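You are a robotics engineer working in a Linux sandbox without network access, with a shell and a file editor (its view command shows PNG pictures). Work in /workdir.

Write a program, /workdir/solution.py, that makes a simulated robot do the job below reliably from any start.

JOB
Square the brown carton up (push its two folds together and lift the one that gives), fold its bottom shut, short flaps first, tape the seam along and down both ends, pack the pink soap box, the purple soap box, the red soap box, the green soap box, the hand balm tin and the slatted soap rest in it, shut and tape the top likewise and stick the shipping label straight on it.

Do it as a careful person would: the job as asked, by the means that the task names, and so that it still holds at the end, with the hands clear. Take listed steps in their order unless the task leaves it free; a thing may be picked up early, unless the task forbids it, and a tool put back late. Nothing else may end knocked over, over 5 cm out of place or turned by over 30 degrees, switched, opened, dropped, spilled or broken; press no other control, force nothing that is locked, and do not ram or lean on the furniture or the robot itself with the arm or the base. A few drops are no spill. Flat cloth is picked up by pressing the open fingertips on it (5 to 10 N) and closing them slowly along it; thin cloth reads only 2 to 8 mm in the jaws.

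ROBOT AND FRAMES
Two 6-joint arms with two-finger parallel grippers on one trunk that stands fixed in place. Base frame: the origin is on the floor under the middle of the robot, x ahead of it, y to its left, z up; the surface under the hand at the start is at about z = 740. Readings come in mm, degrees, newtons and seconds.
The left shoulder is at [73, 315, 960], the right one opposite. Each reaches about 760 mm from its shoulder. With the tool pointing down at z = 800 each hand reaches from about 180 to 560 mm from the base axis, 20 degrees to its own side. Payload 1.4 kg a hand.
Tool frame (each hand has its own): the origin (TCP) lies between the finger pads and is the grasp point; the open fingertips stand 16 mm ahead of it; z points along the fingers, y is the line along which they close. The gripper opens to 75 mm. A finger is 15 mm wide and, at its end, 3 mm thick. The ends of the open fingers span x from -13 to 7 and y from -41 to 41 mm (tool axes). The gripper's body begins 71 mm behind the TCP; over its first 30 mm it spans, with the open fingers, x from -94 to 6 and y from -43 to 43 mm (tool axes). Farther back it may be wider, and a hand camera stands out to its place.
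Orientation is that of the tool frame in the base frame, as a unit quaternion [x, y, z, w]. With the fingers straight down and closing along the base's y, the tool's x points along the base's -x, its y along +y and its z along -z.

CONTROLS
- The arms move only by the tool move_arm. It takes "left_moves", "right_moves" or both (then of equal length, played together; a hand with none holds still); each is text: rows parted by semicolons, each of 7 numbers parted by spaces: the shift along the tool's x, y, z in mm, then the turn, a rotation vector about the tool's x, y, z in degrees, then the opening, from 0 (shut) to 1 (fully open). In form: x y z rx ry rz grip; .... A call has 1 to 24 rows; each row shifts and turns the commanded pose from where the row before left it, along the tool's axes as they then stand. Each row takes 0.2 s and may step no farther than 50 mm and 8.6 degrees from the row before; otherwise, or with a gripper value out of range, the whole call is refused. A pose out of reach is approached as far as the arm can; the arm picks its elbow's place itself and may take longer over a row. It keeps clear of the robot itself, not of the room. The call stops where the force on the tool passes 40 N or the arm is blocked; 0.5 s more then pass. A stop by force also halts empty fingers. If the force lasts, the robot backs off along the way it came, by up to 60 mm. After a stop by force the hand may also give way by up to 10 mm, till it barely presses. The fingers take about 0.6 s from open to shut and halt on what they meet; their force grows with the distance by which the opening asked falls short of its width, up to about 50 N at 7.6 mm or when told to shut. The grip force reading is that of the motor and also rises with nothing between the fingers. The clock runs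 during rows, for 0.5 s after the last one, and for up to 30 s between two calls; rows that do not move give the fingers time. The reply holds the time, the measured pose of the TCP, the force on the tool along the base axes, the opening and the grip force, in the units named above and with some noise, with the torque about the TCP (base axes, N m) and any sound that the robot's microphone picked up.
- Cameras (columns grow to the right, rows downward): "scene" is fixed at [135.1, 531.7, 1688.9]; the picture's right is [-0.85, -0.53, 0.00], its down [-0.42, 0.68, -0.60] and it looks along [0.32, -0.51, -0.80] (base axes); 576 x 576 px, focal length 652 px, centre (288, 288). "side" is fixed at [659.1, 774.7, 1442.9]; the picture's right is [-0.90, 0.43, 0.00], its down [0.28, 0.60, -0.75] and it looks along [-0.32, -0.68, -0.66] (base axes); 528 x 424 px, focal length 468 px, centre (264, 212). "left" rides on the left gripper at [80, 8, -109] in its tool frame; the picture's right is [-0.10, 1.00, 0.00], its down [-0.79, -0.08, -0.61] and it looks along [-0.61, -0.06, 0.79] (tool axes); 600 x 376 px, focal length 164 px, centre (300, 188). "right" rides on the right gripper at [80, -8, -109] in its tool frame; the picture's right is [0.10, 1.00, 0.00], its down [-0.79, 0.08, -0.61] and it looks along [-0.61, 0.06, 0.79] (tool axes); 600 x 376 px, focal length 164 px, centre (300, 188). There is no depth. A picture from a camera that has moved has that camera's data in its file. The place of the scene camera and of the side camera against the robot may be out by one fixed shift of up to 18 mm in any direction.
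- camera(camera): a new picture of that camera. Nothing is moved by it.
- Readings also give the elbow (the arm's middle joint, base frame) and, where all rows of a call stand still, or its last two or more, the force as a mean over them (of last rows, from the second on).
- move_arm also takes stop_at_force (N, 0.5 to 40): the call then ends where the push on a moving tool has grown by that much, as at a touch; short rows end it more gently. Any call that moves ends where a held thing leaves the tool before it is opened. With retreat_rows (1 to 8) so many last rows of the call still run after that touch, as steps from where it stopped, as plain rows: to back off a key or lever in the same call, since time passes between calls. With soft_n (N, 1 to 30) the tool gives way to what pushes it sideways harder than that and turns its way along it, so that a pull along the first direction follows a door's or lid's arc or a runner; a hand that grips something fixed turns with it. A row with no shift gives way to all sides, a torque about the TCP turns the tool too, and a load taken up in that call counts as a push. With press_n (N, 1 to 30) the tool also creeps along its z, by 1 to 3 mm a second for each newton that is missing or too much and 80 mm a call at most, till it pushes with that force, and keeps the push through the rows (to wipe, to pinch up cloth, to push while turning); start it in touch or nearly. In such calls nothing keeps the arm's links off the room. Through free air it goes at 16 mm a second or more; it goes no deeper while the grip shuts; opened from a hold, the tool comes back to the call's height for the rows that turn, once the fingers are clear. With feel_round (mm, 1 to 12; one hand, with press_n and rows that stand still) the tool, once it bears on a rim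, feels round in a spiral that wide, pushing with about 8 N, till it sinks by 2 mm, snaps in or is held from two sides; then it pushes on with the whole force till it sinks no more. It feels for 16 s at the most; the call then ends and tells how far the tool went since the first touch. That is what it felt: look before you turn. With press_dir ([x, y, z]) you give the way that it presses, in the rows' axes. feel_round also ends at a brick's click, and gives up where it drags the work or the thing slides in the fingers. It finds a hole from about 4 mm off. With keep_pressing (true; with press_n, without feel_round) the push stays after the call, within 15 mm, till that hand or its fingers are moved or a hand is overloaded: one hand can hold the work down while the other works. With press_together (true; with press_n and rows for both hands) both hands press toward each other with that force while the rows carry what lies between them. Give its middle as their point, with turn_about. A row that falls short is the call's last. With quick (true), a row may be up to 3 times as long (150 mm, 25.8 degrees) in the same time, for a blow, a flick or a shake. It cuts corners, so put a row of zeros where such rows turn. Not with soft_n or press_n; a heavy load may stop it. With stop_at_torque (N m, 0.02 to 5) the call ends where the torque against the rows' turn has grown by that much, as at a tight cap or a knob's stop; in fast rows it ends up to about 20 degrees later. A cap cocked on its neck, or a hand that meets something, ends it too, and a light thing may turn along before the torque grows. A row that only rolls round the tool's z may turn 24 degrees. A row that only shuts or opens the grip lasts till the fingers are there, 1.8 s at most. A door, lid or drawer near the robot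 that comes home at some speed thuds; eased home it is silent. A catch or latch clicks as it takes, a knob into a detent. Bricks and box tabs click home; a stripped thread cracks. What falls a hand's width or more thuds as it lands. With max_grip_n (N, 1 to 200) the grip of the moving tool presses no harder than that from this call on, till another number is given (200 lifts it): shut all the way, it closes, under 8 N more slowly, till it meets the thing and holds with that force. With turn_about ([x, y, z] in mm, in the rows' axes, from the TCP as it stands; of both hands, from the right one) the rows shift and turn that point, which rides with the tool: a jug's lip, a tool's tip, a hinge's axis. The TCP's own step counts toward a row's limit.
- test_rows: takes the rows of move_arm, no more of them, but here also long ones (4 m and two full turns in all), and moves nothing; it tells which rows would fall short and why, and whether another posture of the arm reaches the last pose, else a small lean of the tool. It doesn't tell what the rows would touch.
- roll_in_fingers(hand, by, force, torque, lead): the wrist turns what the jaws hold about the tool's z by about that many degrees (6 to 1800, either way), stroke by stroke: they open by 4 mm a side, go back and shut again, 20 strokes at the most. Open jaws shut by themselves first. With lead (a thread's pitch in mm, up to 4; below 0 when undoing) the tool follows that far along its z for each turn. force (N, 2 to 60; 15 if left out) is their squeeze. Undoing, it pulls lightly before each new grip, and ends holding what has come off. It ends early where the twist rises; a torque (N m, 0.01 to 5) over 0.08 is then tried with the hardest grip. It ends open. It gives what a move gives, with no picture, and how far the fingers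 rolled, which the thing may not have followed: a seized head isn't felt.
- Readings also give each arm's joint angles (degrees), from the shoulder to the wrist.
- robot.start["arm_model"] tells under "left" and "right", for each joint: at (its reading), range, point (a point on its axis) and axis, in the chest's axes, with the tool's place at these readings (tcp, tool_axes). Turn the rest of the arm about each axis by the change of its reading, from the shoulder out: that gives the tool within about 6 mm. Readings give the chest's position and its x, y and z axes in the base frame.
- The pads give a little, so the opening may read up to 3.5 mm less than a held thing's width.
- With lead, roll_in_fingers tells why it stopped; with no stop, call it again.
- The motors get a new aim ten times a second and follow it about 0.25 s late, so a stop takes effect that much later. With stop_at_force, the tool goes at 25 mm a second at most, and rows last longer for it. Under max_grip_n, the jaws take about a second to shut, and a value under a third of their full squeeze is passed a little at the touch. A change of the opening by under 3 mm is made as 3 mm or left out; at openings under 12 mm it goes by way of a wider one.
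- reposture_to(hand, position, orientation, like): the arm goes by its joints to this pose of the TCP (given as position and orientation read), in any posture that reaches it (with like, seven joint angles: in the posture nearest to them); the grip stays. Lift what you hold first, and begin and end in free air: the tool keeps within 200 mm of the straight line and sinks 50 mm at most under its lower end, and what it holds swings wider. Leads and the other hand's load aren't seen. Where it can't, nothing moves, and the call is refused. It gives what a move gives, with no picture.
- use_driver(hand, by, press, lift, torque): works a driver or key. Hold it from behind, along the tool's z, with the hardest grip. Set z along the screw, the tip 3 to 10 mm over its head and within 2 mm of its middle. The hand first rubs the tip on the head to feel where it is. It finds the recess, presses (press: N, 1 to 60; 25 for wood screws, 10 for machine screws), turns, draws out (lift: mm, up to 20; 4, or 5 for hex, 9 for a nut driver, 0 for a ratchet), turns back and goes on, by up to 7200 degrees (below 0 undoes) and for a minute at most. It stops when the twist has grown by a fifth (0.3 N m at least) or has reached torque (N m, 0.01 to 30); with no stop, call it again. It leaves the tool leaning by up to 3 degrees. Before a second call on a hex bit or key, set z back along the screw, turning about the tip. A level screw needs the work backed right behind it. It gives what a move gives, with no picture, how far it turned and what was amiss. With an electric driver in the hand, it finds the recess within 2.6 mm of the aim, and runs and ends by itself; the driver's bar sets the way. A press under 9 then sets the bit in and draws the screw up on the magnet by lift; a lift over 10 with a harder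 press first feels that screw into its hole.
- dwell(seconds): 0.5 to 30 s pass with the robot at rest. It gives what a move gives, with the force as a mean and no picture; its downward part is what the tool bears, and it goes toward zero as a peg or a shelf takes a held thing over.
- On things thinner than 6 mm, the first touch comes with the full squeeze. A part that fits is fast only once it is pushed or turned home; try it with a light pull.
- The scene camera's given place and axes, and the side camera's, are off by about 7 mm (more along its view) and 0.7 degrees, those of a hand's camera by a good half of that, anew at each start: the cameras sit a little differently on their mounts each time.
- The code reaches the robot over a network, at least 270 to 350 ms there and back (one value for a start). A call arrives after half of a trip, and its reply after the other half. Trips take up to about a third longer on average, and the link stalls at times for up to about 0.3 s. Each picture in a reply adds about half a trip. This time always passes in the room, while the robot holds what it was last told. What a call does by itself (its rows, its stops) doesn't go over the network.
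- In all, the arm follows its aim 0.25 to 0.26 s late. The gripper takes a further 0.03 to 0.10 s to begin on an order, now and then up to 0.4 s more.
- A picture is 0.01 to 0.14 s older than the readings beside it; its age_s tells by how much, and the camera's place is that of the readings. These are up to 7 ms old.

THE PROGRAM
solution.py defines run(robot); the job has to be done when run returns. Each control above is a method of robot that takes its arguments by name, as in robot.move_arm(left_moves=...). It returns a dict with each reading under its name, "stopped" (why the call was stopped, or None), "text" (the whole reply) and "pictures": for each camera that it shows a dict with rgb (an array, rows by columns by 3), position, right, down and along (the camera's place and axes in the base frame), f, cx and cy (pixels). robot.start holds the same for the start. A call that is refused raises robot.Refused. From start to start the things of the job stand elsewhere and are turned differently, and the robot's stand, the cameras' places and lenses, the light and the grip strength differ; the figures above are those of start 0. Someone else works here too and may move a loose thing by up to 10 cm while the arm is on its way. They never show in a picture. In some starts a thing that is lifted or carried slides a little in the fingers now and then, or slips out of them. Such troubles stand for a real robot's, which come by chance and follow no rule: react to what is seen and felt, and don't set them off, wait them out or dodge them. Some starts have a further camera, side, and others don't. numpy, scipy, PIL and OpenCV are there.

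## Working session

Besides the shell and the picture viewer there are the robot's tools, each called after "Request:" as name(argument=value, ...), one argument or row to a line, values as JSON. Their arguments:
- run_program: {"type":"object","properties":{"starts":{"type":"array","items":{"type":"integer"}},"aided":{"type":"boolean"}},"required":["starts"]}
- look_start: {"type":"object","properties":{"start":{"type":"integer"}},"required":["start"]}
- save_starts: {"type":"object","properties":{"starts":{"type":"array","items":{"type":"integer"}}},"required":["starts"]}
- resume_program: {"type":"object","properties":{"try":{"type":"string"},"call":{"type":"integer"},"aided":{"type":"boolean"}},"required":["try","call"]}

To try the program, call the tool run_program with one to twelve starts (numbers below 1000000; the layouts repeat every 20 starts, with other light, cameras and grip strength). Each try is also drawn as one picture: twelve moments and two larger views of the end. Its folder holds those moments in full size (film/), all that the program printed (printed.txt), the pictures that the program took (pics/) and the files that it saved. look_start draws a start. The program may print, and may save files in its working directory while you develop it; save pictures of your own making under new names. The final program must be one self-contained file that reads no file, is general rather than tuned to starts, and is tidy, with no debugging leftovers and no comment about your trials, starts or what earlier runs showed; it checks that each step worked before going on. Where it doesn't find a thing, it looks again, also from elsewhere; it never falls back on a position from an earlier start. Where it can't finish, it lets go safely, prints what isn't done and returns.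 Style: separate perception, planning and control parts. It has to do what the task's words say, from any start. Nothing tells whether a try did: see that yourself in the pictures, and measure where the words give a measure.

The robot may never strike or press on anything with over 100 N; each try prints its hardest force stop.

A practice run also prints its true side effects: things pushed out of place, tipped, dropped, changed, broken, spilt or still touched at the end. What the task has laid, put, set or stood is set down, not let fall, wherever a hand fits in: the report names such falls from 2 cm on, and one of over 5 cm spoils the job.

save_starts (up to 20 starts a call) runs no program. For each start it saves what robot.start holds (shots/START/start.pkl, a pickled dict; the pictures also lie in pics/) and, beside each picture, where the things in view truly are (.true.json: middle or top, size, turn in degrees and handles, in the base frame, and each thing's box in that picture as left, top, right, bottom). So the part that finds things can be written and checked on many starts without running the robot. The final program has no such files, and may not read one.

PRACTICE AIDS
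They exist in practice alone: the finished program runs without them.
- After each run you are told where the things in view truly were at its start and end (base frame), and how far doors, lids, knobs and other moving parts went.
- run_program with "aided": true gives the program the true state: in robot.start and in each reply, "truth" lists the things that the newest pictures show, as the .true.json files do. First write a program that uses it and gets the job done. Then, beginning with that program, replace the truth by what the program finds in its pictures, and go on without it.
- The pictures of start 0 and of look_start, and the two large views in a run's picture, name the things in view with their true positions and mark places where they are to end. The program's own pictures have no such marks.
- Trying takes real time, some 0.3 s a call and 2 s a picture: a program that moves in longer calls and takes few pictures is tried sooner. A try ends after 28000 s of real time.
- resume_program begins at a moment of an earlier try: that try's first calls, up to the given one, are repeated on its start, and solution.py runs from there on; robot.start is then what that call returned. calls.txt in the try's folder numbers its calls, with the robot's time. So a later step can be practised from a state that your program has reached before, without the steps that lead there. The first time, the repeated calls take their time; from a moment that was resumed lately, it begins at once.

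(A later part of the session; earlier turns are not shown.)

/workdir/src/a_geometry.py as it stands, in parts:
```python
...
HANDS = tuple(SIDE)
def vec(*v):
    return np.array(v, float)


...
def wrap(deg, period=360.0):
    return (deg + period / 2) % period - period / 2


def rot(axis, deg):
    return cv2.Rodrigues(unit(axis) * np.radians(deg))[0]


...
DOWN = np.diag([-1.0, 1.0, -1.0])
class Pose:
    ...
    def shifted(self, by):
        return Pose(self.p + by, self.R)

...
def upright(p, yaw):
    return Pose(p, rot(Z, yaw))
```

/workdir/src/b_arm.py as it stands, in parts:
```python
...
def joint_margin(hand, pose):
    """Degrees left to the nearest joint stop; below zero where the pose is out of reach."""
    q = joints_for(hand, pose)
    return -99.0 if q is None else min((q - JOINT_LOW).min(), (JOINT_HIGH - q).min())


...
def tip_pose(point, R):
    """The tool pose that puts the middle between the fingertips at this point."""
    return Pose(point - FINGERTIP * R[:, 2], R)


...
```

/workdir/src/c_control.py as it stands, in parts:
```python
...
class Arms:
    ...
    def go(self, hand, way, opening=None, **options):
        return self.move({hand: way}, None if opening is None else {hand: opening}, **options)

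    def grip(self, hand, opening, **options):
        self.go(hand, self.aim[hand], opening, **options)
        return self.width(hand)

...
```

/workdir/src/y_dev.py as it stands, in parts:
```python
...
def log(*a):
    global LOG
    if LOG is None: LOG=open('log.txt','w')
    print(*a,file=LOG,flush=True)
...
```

```bash
cd /workdir; cat lib1.py; echo ------; cat exp0.py; echo -----; cat dry.py; cat tools.py; cat base.py; cat mk lg sh
```

```text
def stand(C):
    """level frame on the table under a standing carton; x across the seam"""
    return upright((*C.p[:2],740),wrap(heading(C.R[:,1])-90,180))
def yaw_turn(b,W0,W1,top=261):
    best=[]
    for h in HANDS:
      for k in (1,-1):
        for turn in (wrap(W1.yaw-W0.yaw),wrap(W1.yaw-W0.yaw+180)):
          for fin in (90,-90):
            for tilt in (-30,-15,0,15,30):
                L=tip_pose(vec(k*81.7,0,top-35),rot(X,tilt)@rot(Z,fin)@DOWN)
                way=[upright(W0.p+(W1.p-W0.p)*t+Z*up,W0.yaw+turn*t)@L for t,up in ((0,55),(0,0),(0,15),(.33,15),(.66,15),(1,15),(1,0),(1,55))]
                best.append((round(min(joint_margin(h,P) for P in way)-abs(turn)/20-abs(tilt)/10,1),h,k,turn,fin,tilt,way))
    best.sort(key=lambda r:-r[0]); log("opts",[r[:6] for r in best[:4]])
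    h,way=best[0][1],best[0][-1]
    b.go(h,[way[0].shifted(Z*20),way[1]],50); b.grip(h,0); b.go(h,way[2:7],step=20); b.grip(h,40); b.go(h,way[7])
def long_T(W,h,a,r,hz,F=0,lean=45):
    s=SIDE[h]; R=W.R@rot(Z,-90)@rot(Y,-(s>0)*14*(90-a)/90)@rot(X,-s*lean)@rot(Z,-s*90)@DOWN
    out=vec(s*cos(a),0,sin(a)); along=vec(-s*sin(a),0,cos(a))
    pt=W.apply(vec(s*81.7,0,hz)+r*along+3.5*out)
    return under_load(h,Pose(pt-R@vec(7,0,16),R),(-F*(W.R@out),pt))
def fold_long(b,W,hz):
    b.move({h:long_T(W,h,-50,110,hz) for h in HANDS},{h:50 for h in HANDS})
    b.move({h:long_T(W,h,-30,60,hz) for h in HANDS})
    b.move({h:[long_T(W,h,a,52,hz,F=max(0,min(a,50))/10) for a in np.arange(0,91,15.)]+[long_T(W,h,92,52,hz,F=7)] for h in HANDS},step=15); b.carton('l1')
    b.move({h:[long_T(W,h,a,52,hz) for a in (80,60,40,20)]+[long_T(W,h,-20,110,hz)] for h in HANDS},step=20)
GUN_COM=vec(124,10,0); ROLLER=vec(232,-32,0)
def gun_aim(G,T,*loads): return under_load('right',G@T,(4.8*Z,G.apply(GUN_COM)),*loads)
NAT=Pose((20,0,-4),DOWN); FLIP=Pose((45,0,-4),rot(Y,-25)@np.diag([1.,-1,-1]))
def gun_truth(b,c='scene',name=None):
    b.picture(c,name); t=b.truth.get('red tape gun'); log('   gun',t and {k:t[k] for k in('centre','yaw','tilt','handles')}); return t
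def take_gun(b,G,T):
    P=G@T; b.go('right',[P.shifted(Z*150),P.shifted(Z*60)],65); b.go('right',P,step=20); b.grip('right',0)
    b.go('right',[gun_aim(G,T),gun_aim(G.shifted(Z*30),T),gun_aim(G.shifted(Z*110),T)],step=25)
def lay_gun(b,G,T):
    b.go('right',[gun_aim(G.shifted(Z*110),T),gun_aim(G.shifted(Z*15),T)]); b.go('right',[gun_aim(G,T),G@T],step=7); b.grip('right',65); b.go('right',(G@T).shifted(Z*110))
OUTLINE=np.array([(7,0,16)]+[(-13-81*t,0,16-71*t) for t in np.linspace(0,1,40)])
def flap_push(V,h,half,hz,a,lean,tau,r=54,ahead=0,gap=0):
    """V: y toward the left flap. Hand pose that holds flap at angle a"""
    s=SIDE[h]; R=V.R@rot(Y,-ahead)@rot(X,-s*lean)@rot(Z,-s*90)@DOWN
    out=V.R@vec(0,s*cos(a),sin(a)); along=V.R@vec(0,-s*sin(a),cos(a))
    pts=(OUTLINE-(-3,0,16))@R.T; rad=pts@along+r
    i=np.argmin(np.where(rad<=81,pts@out,1e9))
    tip=V(0,s*half,hz)+r*along+(3.5+gap-pts[i]@out)*out
    F=tau*1000*np.interp(a,(0,15,22,45),(0,1,1,.7))/rad[i]
    return under_load(h,Pose(tip-R@vec(-3,0,16),R),(-F*out,tip+pts[i]))
def fold_short(b,W,hz,top):
    lean=lambda a:np.interp(a,(25,60,120,160),(12,30,30,12))
    T=lambda h,a,tau=.35,**k:flap_push(W,h,111.7,hz,a,lean(a),tau,ahead=np.interp(a,(20,60),(10,0)),**k)
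    b.move({h:T(h,0,gap=35).shifted(Z*15) for h in HANDS},{h:50 for h in HANDS})
    b.move({h:T(h,0,gap=20) for h in HANDS})
    b.move({h:[T(h,a) for a in np.arange(0,41,5.)] for h in HANDS},step=10); b.carton('s40')
    b.move({h:[T(h,a) for a in np.linspace(50,top,9)] for h in HANDS},step=15); b.carton('s1')
    b.move({h:[T(h,a,0) for a in np.linspace(top-15,45,5)]+[T(h,20,0,gap=20).shifted(Z*50)] for h in HANDS},step=25)
def fold_long(b,W,hz):
    V=W@upright((0,0,0),-90)
    lean=lambda a:np.interp(a,(20,60),(27,45))
    T=lambda h,a,tau=.48,**k:flap_push(V,h,81.7,hz,a,lean(a),tau,ahead=(h=='left')*np.interp(a,(20,80),(16,0)),**k)
    b.move({h:T(h,0,gap=45).shifted(Z*20) for h in HANDS},{h:50 for h in HANDS})
    b.move({h:T(h,0,gap=28) for h in HANDS})
    for A in (np.arange(-5,21,5.),np.arange(25,41,5.),np.arange(50,91,10.)):
        b.move({h:[T(h,a) for a in A] for h in HANDS},step=10); b.carton(f'l{A[-1]:.0f}')
    b.move({h:[T(h,a,0) for a in (75,55,35)]+[T(h,20,0,gap=40)] for h in HANDS},step=25)
def clear(b): b.move({h:tip_pose(vec(330,SIDE[h]*220,1040),rot(Y,-15)@DOWN) for h in HANDS})
def flap_angle(V,h,half,hz,pose):
    p=V.inv().apply(pose.apply(OUTLINE)); u,v=half-SIDE[h]*p[:,1],p[:,2]-hz; rad=np.hypot(u,v)
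    ang=np.degrees(np.arctan2(u,v)+np.arcsin(3.5/rad)); ok=rad<=max(81,rad.min()); i=np.argmax(np.where(ok,ang,-999))
    return ang[i],rad[i]
def flap_pose(V,h,half,hz,a,lean,F,r=56,ahead=0,gap=0):
    s=SIDE[h]; R=V.R@rot(Y,-ahead)@rot(X,-s*lean)@rot(Z,-s*90)@DOWN
    out=V.R@vec(0,s*cos(a),sin(a)); along=V.R@vec(0,-s*sin(a),cos(a))
    pts=(OUTLINE-(-3,0,16))@R.T; rad=pts@along+r
    i=np.argmin(np.where(rad<=81,pts@out,1e9))
    tip=V(0,s*half,hz)+r*along+(3.5+gap-pts[i]@out)*out
    return under_load(h,Pose(tip-R@vec(-3,0,16),R),(-F*out,tip+pts[i]))
def fold_pair(b,V,half,hz,top,lean,ahead,Fmax=13):
    T=lambda h,a,F=0,**k:flap_pose(V,h,half,hz,a,lean(a),F,ahead=ahead(h,a),**k)
    b.move({h:T(h,0,gap=45).shifted(Z*15) for h in HANDS},{h:50 for h in HANDS})
    b.move({h:T(h,0,gap=22) for h in HANDS})
    a,F=0,3
    for i in range(20):
        goal=min(a+(14 if a<45 else 22),top)
        b.move({h:[T(h,(a+goal)/2,F),T(h,goal,F)] for h in HANDS},step=15)
        m=np.array([flap_angle(V,h,half,hz,b.pose(h)) for h in HANDS]); a=m[:,0].mean()
        log(f'goal {goal:.0f} F {F:.1f} meas',m.ravel()); b.carton()
        F=np.clip(F+.4*np.radians(goal-a)*m[:,1].mean(),0,Fmax)
        if a>top-4 or (F>=Fmax and a>top-15): break
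    return T
def fold_long(b,W,hz):
    T=fold_pair(b,W@upright((0,0,0),-90),81.7,hz,100,lambda a:np.interp(a,(20,60),(27,45)),lambda h,a:(h=='left')*np.interp(a,(20,80),(16,0)))
    b.move({h:[T(h,a) for a in (75,55,35)]+[T(h,20,gap=40)] for h in HANDS},step=25)
def fold_pair(b,V,half,hz,angles,lean,ahead,r=62,most=42):
    T=lambda h,a,**k:flap_pose(V,h,half,hz,a,lean(a),0,r=r,ahead=ahead(h,a),**k)
    b.move({h:T(h,0,gap=45).shifted(Z*15) for h in HANDS},{h:50 for h in HANDS})
    b.move({h:T(h,0,gap=22) for h in HANDS})
    lead={h:np.zeros(3) for h in HANDS}; last=0
    tip=lambda P:P(-8,0,16)
    for a in angles:
        lead={h:rot(V.R[:,0],SIDE[h]*(a-last))@lead[h] for h in HANDS}
        b.move({h:[T(h,x).shifted(lead[h]) for x in np.linspace(last,a,3)[1:]] for h in HANDS},step=15); last=a
        m=np.array([flap_angle(V,h,half,hz,b.pose(h)) for h in HANDS])
        log(f'goal {a:.0f} meas',m.ravel(),*[V.R.T@lead[h] for h in HANDS]); b.carton()
        for h in HANDS:
            lead[h]=lead[h]+(tip(T(h,a))-tip(b.pose(h)))
            lead[h]*=min(1,most/np.linalg.norm(lead[h]))
    return T
def fold_long(b,W,hz):
    T=fold_pair(b,W@upright((0,0,0),-90),81.7,hz,(15,27,35,42,55,70,85,97),lambda a:np.interp(a,(30,65),(27,45)),lambda h,a:(h=='left')*np.interp(a,(20,80),(16,0)))
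    b.move({h:[T(h,a) for a in (75,55,35)]+[T(h,20,gap=40)] for h in HANDS},step=25)
def gun_at(W,y,z,lam,x=0):
    R=W.R@rot(X,-lam)@np.c_[-Z,-Y,-X]
    return Pose(W(x,y,z)-R@ROLLER,R)
def hold_both(W,z,F=0,y=55,lean=30,roll=0):
    R=W.R@rot(X,-lean)@rot(Z,-90)@DOWN; p=W(0,y,z)
    return under_load('left',Pose(p-R@vec(7,0,16),R),(-F*Z,p))
def hold_side(W,z,F=0,y=0):
    R=W.R@rot(Y,40)@rot(Z,-90-90)@DOWN; p=W(58,y,z)
    return under_load('left',Pose(p-R@vec(7,0,16),R),(-F*Z,p))
def roller(b,W): return W.inv().apply((b.pose('right')@FLIP.inv()).apply(ROLLER))
def hold_side(W,z,F=0,y=0):
    R=W.R@rot(Y,35)@rot(X,-10)@rot(Z,-90)@DOWN; p=W(58,y,z)
    return under_load('left',Pose(p-R@vec(7,0,16),R),(-F*Z,p))
def restore(b,run,n=None):
    import glob
    F=open(glob.glob(f'/workdir/runs/{run:03d}_*')[0]+'/rec.pkl','rb')
    while True:
        try: r=pickle.load(F)
        except EOFError: break
        if n and r['n']>n: break
        b.aim={h:Pose(*r['aim'][h]) for h in HANDS}
def gun_true(b,W):
    t=b.all.get('red tape gun')
    if not t: return ''
    G=b.pose('right')@FLIP.inv(); h=vec(*t['handles'][0]); d=vec(*t['centre'])-h
    R=Rotation.align_vectors([unit(d),G.R[:,2]],[unit(vec(94.3,17.2,0)),Z],weights=[100,1])[0].as_matrix()
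    L=W.inv()@Pose(h,R); Lr=W.inv()@G
    lam=lambda L:np.degrees(np.arctan2(-L.R[1,0],-L.R[2,0]))
    return f"true roller {L.apply(ROLLER)} blade {L(205,-5,0)[1:]} roll {L(125,21,0)[1:]} lam {lam(L):.0f} (read {lam(Lr):.0f})"
FLIP=Pose((45,0,-4),rot(Y,-15)@np.diag([1.,-1,-1]))
def fold_pair(b,V,half,hz,angles,lean,ahead,r=62,most=45,opening=50):
    T=lambda h,a,**k:flap_pose(V,h,half,hz,a,lean(a),0,r=r,ahead=ahead(h,a),**k)
    b.move({h:T(h,0,gap=45).shifted(Z*15) for h in HANDS},{h:opening for h in HANDS})
    b.move({h:T(h,0,gap=22) for h in HANDS})
    lead={h:np.zeros(3) for h in HANDS}; last=0
    tip=lambda P:P(-8,0,16)
    for a in angles:
      for again in range(3):
        lead={h:rot(V.R[:,0],SIDE[h]*(a-last))@lead[h] for h in HANDS}
        b.move({h:[T(h,x).shifted(lead[h]) for x in np.linspace(last,a,3)[1:]] for h in HANDS},step=15); last=a
        m=np.array([flap_angle(V,h,half,hz,b.pose(h)) for h in HANDS])
        log(f'goal {a:.0f} meas',m.ravel(),*[V.R.T@lead[h] for h in HANDS]); b.carton()
        for h in HANDS:
            lead[h]=lead[h]+(tip(T(h,a))-tip(b.pose(h)))*(1 if a<45 else .7)
            lead[h]*=min(1,most/np.linalg.norm(lead[h]))
        if m[:,0].mean()>a-4 or not 30<a<50: break
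    return T
def fold_long(b,W,hz):
    T=fold_pair(b,W@upright((0,0,0),-90),81.7,hz,(15,27,34,42,55,70,85,97),lambda a:np.interp(a,(30,65),(29,45)),lambda h,a:(h=='left')*np.interp(a,(20,80),(20,10)))
    b.dwell(8)
    b.move({h:[T(h,a) for a in (75,55,40)]+[T(h,30,gap=35)] for h in HANDS},step=25)
def unskew(b,*hands):
    for h in hands or HANDS:
        if np.linalg.norm(b.aim[h].p-b.pose(h).p)>4: b.resync(h)
------
def run(robot):
    b=DevArms(robot); b.verbose=False
    C=b.carton('a'); W=stand(C) if C else upright((375,-12,740),0)
    W1=upright((410,-40,740),68)
    yaw_turn(b,W,W1); clear(b)
    C=b.carton('b'); W=stand(C) if C else W1
    fold_long(b,W,181.5); C=b.carton('c'); W=stand(C) if C else W1
    G0=upright((403,-332,780),-5); G1=upright((360,-277,780),-85)
    take_gun(b,G0,NAT); lay_gun(b,G1,NAT); t=gun_truth(b,name='g1')
    if t: G1=upright(t['handles'][0],t['yaw'])
    b.go('right',[(G1@NAT).shifted(Z*150).turned(rot(Z,a),G1.p) for a in (0,60,120)])
    take_gun(b,G1,FLIP); gun_truth(b,name='g2')
    top=185
    up=gun_at(W,-140,top-50,10,x=-190)
    mid=G1.shifted(Z*170).toward(up,.4)
    b.go('right',[gun_aim(G,FLIP) for G in (G1.shifted(Z*170),mid,up)],step=30)
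    b.go('left',hold_both(W,top+90),68)
    b.go('left',[hold_both(W,top+50),hold_both(W,top+25,10),hold_both(W,top,18)],step=10); b.carton('h')
    b.go('left',hold_both(W,top,24),35); b.grip('left',35)
    b.go('right',[gun_aim(G,FLIP) for G in (gun_at(W,-155,top-55,5,x=-130),gun_at(W,-155,top-55,0))],step=30); C=b.carton('g3'); log('read',roller(b,W),gun_true(b,stand(C) if C else W))
-----
"""dry run of solution.py: python3 dry.py RUN [CALL]  (perfect arms, no contacts)"""
import sys,os,pickle,glob,numpy as np
sys.path.insert(0,'/workdir')
from scipy.spatial.transform import Rotation as Rot
import tools
def recs(run):
    F=open(glob.glob(f'/workdir/runs/{int(run):03d}_*')[0]+'/rec.pkl','rb'); o=[]
    while True:
        try: o.append(pickle.load(F))
        except EOFError: return o
class Fake:
    class Refused(Exception): pass
    def __init__(s,st): s.start=dict({k:v for k,v in st.items() if k not in('n','aim')},text='',stopped=None); s.r=dict(s.start); s.trace=[]
    def move_arm(s,left_moves=None,right_moves=None,**k):
        r=dict(s.r); rows={}
        for h,m in(('left',left_moves),('right',right_moves)):
            if m: rows[h]=[np.array(x.split(),float) for x in m.split(';')]
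        for i in range(len(next(iter(rows.values())))):
            for h in rows:
                v=rows[h][i]; R=Rot.from_quat(r[h+'_orientation'])
                r[h+'_position']=r[h+'_position']+R.apply(v[:3]); r[h+'_orientation']=(R*Rot.from_rotvec(np.radians(v[3:6]))).as_quat(); r[h+'_gripper_width']=v[6]*75
            r['time_s']=round(r['time_s']+.2,1); s.trace.append(dict(r))
        s.r=r; return r
    def dwell(s,seconds): return s.r
    def camera(s,camera): return {'pictures':{camera:None}}
if __name__=='__main__':
    R=recs(sys.argv[1]); st=R[-1] if len(sys.argv)<3 else [r for r in R if r['n']<=int(sys.argv[2])][-1]
    os.makedirs('/workdir/tmp/dry',exist_ok=True); os.chdir('/workdir/tmp/dry')
    G={}; exec(open('/workdir/solution.py').read(),G); f=Fake(st); G['run'](f)
    for l in open('log.txt'):
        if not l.startswith(('[','   TEXT')) and 'carton' not in l: print(l.rstrip())
    gaps=[];mm=[]
    for r in f.trace:
        P={h:G['Pose'](r[h+'_position'],Rot.from_quat(r[h+'_orientation']).as_matrix()) for h in('left','right')}
        B={h:G['arm_balls'](h,P[h],r[h+'_gripper_width']) for h in P}
        gaps.append((round(G['ball_gap'](B['left'],B['right'])),r['time_s'])); mm.append((round(min(G['joint_margin'](h,P[h]) for h in P)),r['time_s']))
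    print('min arm gap',min(gaps),'min joint margin',min(mm),'time',r['time_s'])
import pickle, json, numpy as np, cv2
from PIL import Image
def load(n): return pickle.load(open(f'/workdir/shots/{n}/start.pkl','rb'))
def truth(n):
    d={}
    import glob
    for f in glob.glob(f'/workdir/shots/{n}/pics/*.true.json'):
        for t in json.load(open(f))['things']: d[t['name']]=t
    return d
def crop(img,box,s,out=None):
    if isinstance(img,str): img=np.array(Image.open(img).convert('RGB'))
    c=img[box[1]:box[3],box[0]:box[2]]
    c=cv2.resize(c,None,fx=s,fy=s,interpolation=cv2.INTER_CUBIC)
    if out: Image.fromarray(c).save(out)
    return c
def grid(imgs,cols,out=None):
    h=max(i.shape[0] for i in imgs); w=max(i.shape[1] for i in imgs)
    rows=(len(imgs)+cols-1)//cols
    G=np.zeros((rows*h,cols*w,3),np.uint8)
    for k,i in enumerate(imgs):
        G[(k//cols)*h:(k//cols)*h+i.shape[0],(k%cols)*w:(k%cols)*w+i.shape[1]]=i
    if out: Image.fromarray(G).save(out)
    return G
def pk(run,name):
    import glob
    d=glob.glob(f'/workdir/runs/{int(run):03d}_*')[0]
    return pickle.load(open(f'{d}/{name}.pkl','rb'))
def pic(run,name): return next(iter(pk(run,name)['pictures'].values()))
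def sheet(run,names,cols=3,s=1,out='/workdir/tmp/a.png',box=None):
    ims=[]
    for n in names:
        im=pic(run,n)['rgb']
        if box: im=im[box[1]:box[3],box[0]:box[2]]
        im=cv2.resize(im,None,fx=s,fy=s,interpolation=cv2.INTER_CUBIC).copy()
        cv2.putText(im,str(n),(5,18),0,0.6,(255,255,0),2); ims.append(im)
    grid(ims,cols,out)
def proj(pic,P):
    d=np.asarray(P,float)-np.array(pic['position']); z=d@np.array(pic['along'])
    return np.stack([pic['cx']+pic['f']*(d@np.array(pic['right']))/z,pic['cy']+pic['f']*(d@np.array(pic['down']))/z],-1)
def ortho(pic,z,x0,x1,y0,y1,s=1.0):
    """top view at height z: up = +x, left = +y"""
    xs=np.arange(x1,x0,-1/s); ys=np.arange(y1,y0,-1/s)
    P=np.stack([*np.meshgrid(xs,ys,indexing='ij'),np.full((len(xs),len(ys)),z)],-1)
    uv=proj(pic,P).astype(np.float32)-.5
    im=cv2.remap(pic['rgb'],uv[...,0],uv[...,1],cv2.INTER_CUBIC).copy()
    for x in range(int(np.ceil(x0/100))*100,x1,100): cv2.line(im,(0,int((x1-x)*s)),(8,int((x1-x)*s)),(0,255,255),1); cv2.putText(im,str(x),(10,int((x1-x)*s)+4),0,.4,(0,255,255),1)
    for y in range(int(np.ceil(y0/100))*100,y1,100): cv2.line(im,(int((y1-y)*s),0),(int((y1-y)*s),8),(0,255,255),1); cv2.putText(im,str(y),(int((y1-y)*s)-14,20),0,.4,(0,255,255),1)
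    return im
import sys; sys.path.insert(0,'/workdir')
for f in ('a_geometry','b_arm','c_control'): exec(open(f'/workdir/src/{f}.py').read())
np.set_printoptions(precision=1,suppress=True,linewidth=250)
#!/bin/bash
cd /workdir; cat src/a_geometry.py src/b_arm.py src/c_control.py src/y_dev.py ${1:-exp.py} > solution.py; python3 -m py_compile solution.py
#!/bin/bash
d=$(ls -d /workdir/runs/* | tail -1); [ -n "$1" ] && d=$(ls -d /workdir/runs/$(printf %03d $1)_*)
echo $d; sed 's/ q=[^]]*]//; s/  */ /g' $d/log.txt | cut -c1-240
#!/usr/bin/env python3
import sys,glob
sys.path.insert(0,'/workdir')
from tools import *
n=int(sorted(glob.glob('/workdir/runs/*'))[-1].split('/')[-1][:3])
a=sys.argv[1:]
kw=dict(x.split('=') for x in a if '=' in x); names=[x for x in a if '=' not in x]
sheet(int(kw.get('run',n)),names,int(kw.get('c',4)),float(kw.get('s',.8)),box=eval(kw['box']) if 'box' in kw else None)
```

```bash
cd /workdir; cat old/tumble1.py; echo ------; sed -n '/^def run/,$p' runs/014_start3/solution.py; ls old tmp
```

```text
def tumble(b,C,goal,far=131):
    h='right'; Q=rot(Z,wrap(heading(C.R[:,1])-90)); py=-15; p0=28
    R0=rot(Y,p0)@rot(Z,38)@rot(X,-90)@TOOL_AT_ZERO
    tip0=C.p+Q@vec(-131+38,py,70)
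    P0=tip_pose(tip0,Q@R0)
    back=-Q@X*55
    b.go(h,[P0.shifted(back+Z*60),P0.shifted(back)],60); b.go(h,P0,step=15); b.picture(h,'h0')
    b.grip(h,0); b.carton('t0')
    def way(t,z):
        x=tip0[0]+(goal[0]+82-tip0[0])*t
        return tip_pose(vec(x,tip0[1]+(goal[1]+py-tip0[1])*t,z),rot(Y,(90-p0)*t)@R0)
    z1=740+far+131-38
    for i,(t,z) in enumerate(((.2,tip0[2]+50),(.5,z1+30),(1,z1+75))):
        P=way(t,z)
        if t==1: P=P.shifted(-X*70)
        b.go(h,P,step=20); b.carton(f't{i+1}')
    for i,(dx,dz) in enumerate(((-70,60),(-50,50),(-25,30),(0,3))):
        b.go(h,way(1,z1+dz).shifted(X*dx),step=15); b.carton(f'u{i}')
    b.grip(h,40); b.carton('u4')
    b.go(h,b.aim[h].shifted(vec(0,-40,50))); return b.carton('u5')
def run(robot):
    b=DevArms(robot)
    b.move({'right':tip_pose(vec(330,-230,980),DOWN),'left':tip_pose(vec(300,300,950),DOWN)})
    C=b.carton('a') or upright((389,-54,823.5),0)
    tumble(b,C,(370,0))
------
def run(robot):
    b=DevArms(robot)
    C=upright((388,60,740),2); Q=C.R; W=50
    off={'left':vec(0,0,16),'right':vec(0,-W/2,16)}
    def T(h,y,z,R,F=(0,0,0)): return under_load(h,Pose(C(0,y,z)-R@off[h],R),Q@vec(*F),C(0,y,z))
    L=lambda *a:T('left',*a); Rt=lambda *a:T('right',*a)
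    tip=lambda h:C.inv().apply(b.pose(h).apply(off[h]))
    lean=lambda a: Q@rot(X,a)@DOWN
    Rl,Rr=lean(-15),lean(18)
    b.move({'left':[L(120,100,Rl),L(120,15,Rl)],'right':[Rt(-282,100,Rr),Rt(-282,15,Rr)]},{'left':0,'right':W})
    b.go('left',L(120,-10,Rl),stop_at_force=4); zl=tip('left')[2]
    b.go('right',Rt(-282,-10,Rr),stop_at_force=4); zr=tip('right')[2]
    def tips(): log('   tips',[tip(h)-[0,0,z] for h,z in(('left',zl),('right',zr))],b.force('left'),b.force('right'),b.width('right'))
    b.move({'left':L(120,zl+3,Rl),'right':Rt(-282,zr+5,Rr)}); b.resync(*HANDS); b.verbose=False
    b.move({'left':L(105,zl+3,Rl),'right':Rt(-285,zr+5,Rr)}); tips()
    Rl=lean(-30); hl,hr=3,5
    b.move({'left':[L(105,zl+hl,Rl),L(101,zl+hl,Rl)],'right':[Rt(-283,zr+hr,Rr),Rt(-280,zr+hr,Rr)]}); tips()
    for F,dz in ((10,0),(20,0),(28,0),(28,15),(28,30)):
        b.move({'left':L(102-F*.25,zl+hl,Rl,[0,-F,0]),'right':Rt(-278+F*.25,zr+hr+dz,Rr,[0,F,F*dz/380])},step=8); tips(); b.see()
    y0=-115
    for phi,F in ((20,10),(30,5),(45,3),(60,3)):
        b.move({'left':L(101-F*.25,zl+hl,Rl,[0,-F,0]),'right':Rt(y0-160*cos(phi),zr+hr+160*sin(phi)-phi/5,Rr,[0,F,0])},step=10); tips()
        b.see(f's{phi}')
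    F=2
    for phi,sh in ((60,0),(70,50),(80,100),(92,100)):
        b.move({'left':L(101-sh,zl+14,Rl,[0,-F,0]),'right':Rt(y0-sh-160*cos(phi),zr+hr+160*sin(phi)-14,Rr,[0,F,0 if phi<90 else -5])},step=10); tips()
        b.see(f't{phi}')
    b.go('left',[L(101-sh+50,zl+25,Rl),L(101-sh+150,120,lean(-20))],step=20); tips(); b.see('w')
    V=lambda p,F=(0,0,0):Rt(y0-sh-160*cos(p),zr+hr+160*sin(p)-14,Rr,F)
    for p in (105,120,130,140):
        b.go('right',V(p,(0,0,-4)),step=10); tips(); b.see(f'v{p}')
    b.go('right',[V(p).shifted(vec(0,0,6)) for p in (130,120,110,100,90)]+[V(90).shifted(vec(0,0,60))],step=15); b.see('e0'); b.dwell(5); b.see('e1')
old:
dev.py
exp.py
quarter1.py
short1.py
tumble1.py

tmp:
a.png
b.png
dry
g0.png
g1.png
g1.py
g2.png
g2.py
g3.py
hand.py
iks.py
kp.py
lay.py
pnp.py
q1.py
q2.py
q3.py
s1.py
top.py
```

View /workdir/start0/pics/000_scene.png

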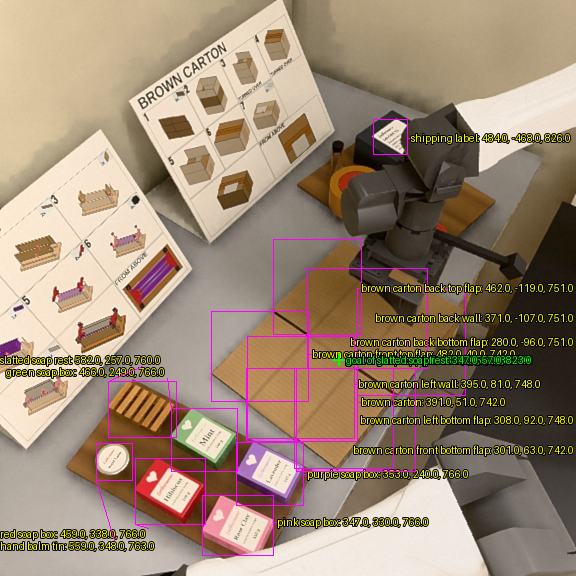

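```bash
cd /workdir; cat tmp/g2.py; echo; cat tmp/g3.py; cat > tmp/g4.py <<'E'
exec(open('/workdir/base.py').read())
def opts(W0,W1,top=261):
    best=[]
    for h in HANDS:
      for k in (1,-1):
        for turn in (wrap(W1.yaw-W0.yaw),wrap(W1.yaw-W0.yaw+180)):
          for fin in (90,-90):
            for tilt in (-45,-30,-15,0,15,30,45):
              for y in (-70,-35,0,35,70):
                L=tip_pose(vec(k*81.7,y,top-30),rot(X,tilt)@rot(Z,fin)@DOWN)
                way=[upright(W0.p+(W1.p-W0.p)*t+Z*up,W0.yaw+turn*t)@L for t,up in ((0,42),(0,0),(.5,10),(1,0),(1,42))]
                best.append((round(min(joint_margin(h,P) for P in way),1),h,k,turn,fin,tilt,y))
    best.sort(key=lambda r:-r[0]); return best[:3]
for A in ((375,-12,0),(375,0,15),(400,0,15)):
  for B in ((410,-40,68),(410,0,68),(400,0,75)):
    print(A,B,opts(upright((*A[:2],740),A[2]),upright((*B[:2],740),B[2])))
E
python3 tmp/g4.py
```

```text
exec(open('/workdir/base.py').read()); exec(open('/workdir/lib1.py').read())
res=[]
for gam in (-8,0,8,15):
 for gx in (45,):
  T=Pose((gx,0,-4),rot(Y,-gam)@np.diag([1.,-1,-1]))
  for psi in (50,57,65,72,80):
   for xc in (390,410,430):
    for yc in (-60,-30,0,30,60):
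     W=upright((xc,yc,740),psi); m=[];post=[];plat=[];span=[]
     for top in (185,108):
      for y,z,lam,fy,fz in ((-155,top-55,0,0,0),(-127,top-55,2,6,0),(-124,top+30,3,0,3),(0,top+14,25,1,-7),(120,top+14,45,1,-4),(128,top-20,47,-4,0),(128,top-80,47,-4,0),(160,top-70,20,0,0)):
        G=gun_at(W,y,z,lam); P=under_load('right',G@T,(4.8*Z,G.apply(GUN_COM)),(W.R@vec(0,fy,fz),G.apply(ROLLER)))
        m.append(min(joint_margin('right',P),joint_margin('right',G@T)))
        span.append(max(0,0) if joints_for('right',P) is None else joints_for('right',P)[2])
        B=np.vstack([arm_balls('right',P,24),np.c_[G.apply([(-50,0,0),(0,0,0),(60,0,0),(125,21,0),(160,-20,0),(200,-25,0)]),(17,17,30,62,32,30)]])
        post.append((np.hypot(B[:,0],B[:,1])-B[:,3]).min()-25); plat.append(box_gap(B,Pose((0,0,850)),(260,800,60)))
     res.append((round(min(min(m),min(post)/1.5,min(plat),min(span)-25)),gam,psi,xc,yc,'m',round(min(m)),'post',round(min(post)),'plat',round(min(plat)),'elbow',round(min(span))))
res.sort(key=lambda r:-r[0])
for r in res[:22]: print(r)
print([r for r in res if r[1:5]==(25,80,350,0)])

exec(open('/workdir/base.py').read()); exec(open('/workdir/lib1.py').read())
def fold_m(V,half,hz,A,lean):
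    out=[]
    for h in HANDS:
        best=[]
        for a in A:
            best.append(max((round(min(joint_margin(h,flap_pose(V,h,half,hz,a,lean(a),F,r=62,ahead=t,gap=g).shifted(Z*(15 if g else 0))) for F,g in (((0,0),(9,0)) if a else ((0,0),(0,30))))-abs(t)/10),t) for t in range(-30,31,10)))
        out.append(min(best))
    return out
for psi in (40,50,60):
  for xc in (380,410):
    for yc in (-60,0):
        W=upright((xc,yc,740),psi); V=W@upright((0,0,0),-90)
        s=[fold_m(W,111.7,hz,(0,30,60,90,125,155),lambda a:np.interp(a,(25,60,120,160),(12,30,30,14))) for hz in (177.5,100.5)]
        l=[fold_m(V,81.7,hz,(0,30,60,95),lambda a:np.interp(a,(30,65),(27,45))) for hz in (181.5,104.5)]
        print(psi,xc,yc,'short',s,'long',l)
(375, -12, 0) (410, -40, 68) [(np.float64(39.4), 'left', -1, np.float64(68.0), -90, -45, 0), (np.float64(38.3), 'left', -1, np.float64(68.0), -90, -45, 35), (np.float64(35.7), 'left', -1, np.float64(68.0), -90, -45, -35)]
(375, -12, 0) (410, 0, 68) [(np.float64(42.4), 'left', -1, np.float64(68.0), -90, -45, -35), (np.float64(41.5), 'left', -1, np.float64(68.0), -90, -45, 0), (np.float64(38.5), 'left', -1, np.float64(68.0), -90, -45, -70)]
(375, -12, 0) (400, 0, 75) [(np.float64(39.3), 'left', -1, np.float64(75.0), -90, -45, 0), (np.float64(38.3), 'left', -1, np.float64(75.0), -90, -45, 35), (np.float64(37.7), 'left', -1, np.float64(75.0), -90, -45, -35)]
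(375, 0, 15) (410, -40, 68) [(np.float64(41.5), 'left', -1, np.float64(53.0), -90, -45, 70), (np.float64(41.2), 'left', -1, np.float64(53.0), -90, -45, 35), (np.float64(39.4), 'left', -1, np.float64(53.0), -90, -45, 0)]
(375, 0, 15) (410, 0, 68) [(np.float64(45.2), 'left', -1, np.float64(53.0), -90, -45, 35), (np.float64(44.8), 'left', -1, np.float64(53.0), -90, -45, 70), (np.float64(44.5), 'left', -1, np.float64(53.0), -90, -45, 0)]
(375, 0, 15) (400, 0, 75) [(np.float64(39.5), 'left', -1, np.float64(60.0), -90, -45, 35), (np.float64(39.3), 'left', -1, np.float64(60.0), -90, -45, 0), (np.float64(38.5), 'left', -1, np.float64(60.0), -90, -45, 70)]
(400, 0, 15) (410, -40, 68) [(np.float64(41.5), 'left', -1, np.float64(53.0), -90, -45, 70), (np.float64(41.2), 'left', -1, np.float64(53.0), -90, -45, 35), (np.float64(39.4), 'left', -1, np.float64(53.0), -90, -45, 0)]
(400, 0, 15) (410, 0, 68) [(np.float64(45.2), 'left', -1, np.float64(53.0), -90, -45, 35), (np.float64(44.8), 'left', -1, np.float64(53.0), -90, -45, 70), (np.float64(44.5), 'left', -1, np.float64(53.0), -90, -45, 0)]
(400, 0, 15) (400, 0, 75) [(np.float64(39.5), 'left', -1, np.float64(60.0), -90, -45, 35), (np.float64(39.3), 'left', -1, np.float64(60.0), -90, -45, 0), (np.float64(38.5), 'left', -1, np.float64(60.0), -90, -45, 70)]
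```

```bash
cd /workdir; cat >> lib1.py <<'E'
def yaw_turn(b,W0,W1,top=261,y=35,tilt=-35):
    h='left'; turn=wrap(W1.yaw-W0.yaw)
    L=tip_pose(vec(-81.7,y,top-33),rot(X,tilt)@rot(Z,-90)@DOWN)
    way=[upright(W0.p+(W1.p-W0.p)*t+Z*up,W0.yaw+turn*t)@L for t,up in ((0,50),(0,0),(0,15),(.33,15),(.66,15),(1,15),(1,0),(1,50))]
    log('yaw margin',min(joint_margin(h,P) for P in way))
    b.go(h,[way[0].shifted(Z*20),way[1]],50); b.grip(h,0); b.go(h,way[2:7],step=20); b.grip(h,40); b.go(h,way[7])
E
sed -i 's/W1=upright((410,-40,740),68)/W1=upright((410,-20,740),70)/' exp0.py; cat lib1.py exp0.py > exp.py; ./mk; python3 dry.py 32 3 | grep -v goal
```

```text
yaw margin 23.60129260607544
   gun None
   gun None
read [   9.9 -166.7  143.4]
min arm gap (20, 193.2) min joint margin (7, 179.2) time 221.2
```

Request:
resume_program(
  try="032_start3",
  call=102,
  aided=true,
)

```text
start 3: the program ran to its end; ended at 275 s after 54 calls; force stops 0; side effects: pk gun is still touched; pk carton back bottom is still touched; pk carton front bottom is still touched; picture: runs/041_start3/film.png
truly, at the start (base frame, mm): pink soap box middle [342.0, 325.0, 766.0], turned -79.0 degrees; brown carton inside top [344.0, 58.0, 823.0], turned -88.0 degrees; purple soap box middle [355.0, 236.0, 766.0], turned -81.0 degrees; red soap box middle [454.0, 340.0, 766.0], turned -83.0 degrees; green soap box middle [467.0, 251.0, 766.0], turned -85.0 degrees; hand balm tin middle [553.0, 356.0, 763.0], turned -82.0 degrees; slatted soap rest middle [581.0, 267.0, 760.0], turned 8.0 degrees; shipping label middle [521.0, -464.0, 826.0], turned -95.0 degrees; brown carton back bottom flap middle [302.0, -103.0, 751.0], turned to 0.0 degrees (shut 90.0, open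 0.0); brown carton back wall middle [394.0, -100.0, 751.0], turned to 178.0 degrees (shut 90.0, open 0.0); brown carton front bottom flap middle [297.0, 57.0, 742.0], turned to 0.0 degrees (shut 90.0, open 0.0); brown carton left bottom flap middle [300.0, 87.0, 748.0], turned to 0.0 degrees (shut 90.0, open 0.0); brown carton right wall middle [395.0, -130.0, 745.0], turned to 2.0 degrees (shut 90.0, open 0.0); order board middle [460.0, 296.0, 745.0], turned -82.0 degrees; brown carton left wall middle [388.0, 90.0, 748.0], turned to 2.0 degrees (shut 90.0, open 0.0); brown carton back top flap middle [485.0, -97.0, 751.0], turned to 0.0 degrees (shut 90.0, open 0.0)
truly, at the end (base frame, mm): brown carton middle [390.0, -107.0, 871.0], turned -19.0 degrees; pink soap box middle [342.0, 325.0, 766.0], turned -79.0 degrees; brown carton inside top [417.0, -30.0, 916.0], turned -19.0 degrees; purple soap box middle [355.0, 236.0, 766.0], turned -81.0 degrees; red soap box middle [454.0, 340.0, 766.0], turned -83.0 degrees; green soap box middle [467.0, 251.0, 766.0], turned -85.0 degrees; hand balm tin middle [553.0, 356.0, 763.0], turned -82.0 degrees; slatted soap rest middle [581.0, 267.0, 760.0], turned 8.0 degrees; shipping label middle [521.0, -464.0, 826.0], turned -95.0 degrees; brown carton left bottom flap middle [351.0, -8.0, 918.0], turned to 90.0 degrees (shut 90.0, open 0.0); brown carton front bottom flap middle [403.0, -69.0, 922.0], turned to 90.3 degrees (shut 90.0, open 0.0); red tape gun middle [615.0, -102.0, 1003.0], turned 166.0 degrees; brown carton back bottom flap middle [435.0, 8.0, 922.0], turned to 90.3 degrees (shut 90.0, open 0.0); brown carton left wall middle [313.0, 6.0, 871.0], turned to 88.2 degrees (shut 90.0, open 0.0); brown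 carton back wall middle [448.0, 46.0, 871.0], turned to 91.8 degrees (shut 90.0, open 0.0); brown carton right bottom flap middle [487.0, -53.0, 918.0], turned to 90.1 degrees (shut 90.0, open 0.0)
truly, parts that move: brown carton back bottom flap turns from 90 (shut) to 0 (open) degrees: 0 at the start, -26.8 to 90.3 on the way, 90.3 at the end; brown carton back wall turns from 90 (shut) to 0 (open) degrees: 178 at the start, 45 to 178 on the way, 91.8 at the end; brown carton front bottom flap turns from 90 (shut) to 0 (open) degrees: 0 at the start, -2.4 to 90.6 on the way, 90.3 at the end; brown carton left bottom flap turns from 90 (shut) to 0 (open) degrees: 0 at the start, 0 to 155 on the way, 90 at the end; brown carton right wall turns from 90 (shut) to 0 (open) degrees: 2 at the start, 2 to 135 on the way, 88.2 at the end; brown carton left wall turns from 90 (shut) to 0 (open) degrees: 2 at the start, 2 to 135 on the way, 88.2 at the end; brown carton back top flap turns from 90 (shut) to 0 (open) degrees: 0 at the start, 0 to 0 on the way, 0 at the end; brown carton right top flap turns from 90 (shut) to 0 (open) degrees: -0 at the start, -0 to -0 on the way, 0 at the end
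```

```bash
cd /workdir; ./lg; ./sh b c h g3 c=2 s=0.9
```

```text
/workdir/runs/041_start3
 [1] carton a p=[375.5 -12.1 871.4] yaw=0.0 th=90 roll=0 res=3 BBF=-8 LBF=96 LW=88 RBF=96
yaw margin 23.60129260607544
 [8] carton b p=[420.4 -18. 871.3] yaw=66.1 th=90 roll=0 res=2 BBF=-8 FBF=-1 LBF=88 LW=88 RBF=86
goal 15 meas [12.6 79. 11.3 79.4] [0. 0. 0.] [0. 0. 0.]
 [12] carton p=[418.8 -25.5 871.3] yaw=67.4 th=90 roll=-0 res=2 FBF=7 LBF=88 LW=88 RBF=86
goal 27 meas [24.2 66.4 22.8 64.8] [ 0. -3.2 -1.3] [ 0.3 5.2 -1.6]
 [14] carton p=[420.5 -22. 871.2] yaw=66.9 th=90 roll=-0 res=1 BBF=14 FBF=15 LBF=88 LW=88 RBF=86
goal 34 meas [28.8 65. 27.4 58.7] [-1.3 -8. -0.2] [-0.4 12.3 -0. ]
 [16] carton p=[420. -22. 871.2] yaw=67.0 th=0 roll=-0 res=1 BBF=18 FBF=18 LBF=88 LW=88 RBF=86
goal 34 meas [31.9 66.6 31.9 65.4] [ -3. -16.6 1.6] [ 3.6 25.5 6.8]
 [18] carton p=[420. -23. 871.2] yaw=67.0 th=0 roll=-0 res=1 BBF=21 FBF=25 LBF=88 LW=88 RBF=86
goal 42 meas [43.8 69. 46. 68.4] [ -4.5 -21.6 0.5] [ 5.1 32.1 5.4]
 [20] carton p=[420.5 -24. 871.2] yaw=67.1 th=90 roll=0 res=1 BBF=37 FBF=44 LBF=88 LW=89 RBF=87
goal 55 meas [58.8 52.1 64.6 55.9] [ -6.3 -22.2 -1.6] [ 5.3 32.7 3.3]
 [22] carton p=[420.3 -27. 871.3] yaw=68.8 th=90 roll=-0 res=1 BBF=57 FBF=70 LBF=89 LW=89 RBF=88
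goal 70 meas [72.9 61.4 76.3 67.5] [ -7. -19.9 -4.2] [ 3.3 27.5 1. ]
 [24] carton p=[416.9 -36.7 871.3] yaw=70.2 th=90 roll=-0 res=1 BBF=70 FBF=83 LBF=90 LW=88 RBF=89
goal 85 meas [79.6 61.4 85.4 62.3] [ -8. -11.9 -7.2] [ 0.9 16.1 -1.5]
 [26] carton p=[416.8 -37.6 871.3] yaw=70.3 th=90 roll=0 res=2 BBF=77 FBF=90 LBF=90 LW=88 RBF=90
goal 97 meas [88.3 59.8 89. 61.6] [ -9.2 -5.3 -12.9] [-1.4 9.8 -3.6]
 [28] carton p=[416.7 -37.5 871.3] yaw=70.3 th=90 roll=0 res=2 BBF=80 FBF=91 LBF=97 LW=88 RBF=93
 [31] carton c p=[417.5 -34.5 871.2] yaw=70.4 th=90 roll=-0 res=1 BBF=46 FBF=53 LBF=89 LW=88 RBF=88
 gun {'centre': [380.0, -373.0, 780.0], 'yaw': -85.0, 'tilt': 0, 'handles': [[354.0, -282.0, 780.0]]}
 gun {'centre': [382.0, -375.0, 887.0], 'yaw': -84.0, 'tilt': 2, 'handles': [[355.0, -284.0, 888.0]]}
 [50] carton h p=[417.2 -34.7 871.3] yaw=70.2 th=90 roll=-0 res=2 BBF=85 FBF=90 LBF=90 LW=88 RBF=90
 [54] carton g3 p=[418.5 -31.3 871.2] yaw=70.0 th=90 roll=0 res=2 BBF=90 FBF=90 LBF=90 LW=88
read [ -0.3 -157.5 133. ] true roller [ -0.7 -157. 125.7] blade [-184.5 152.2] roll [-212.1 231.6] lam -1 (read 1)
```

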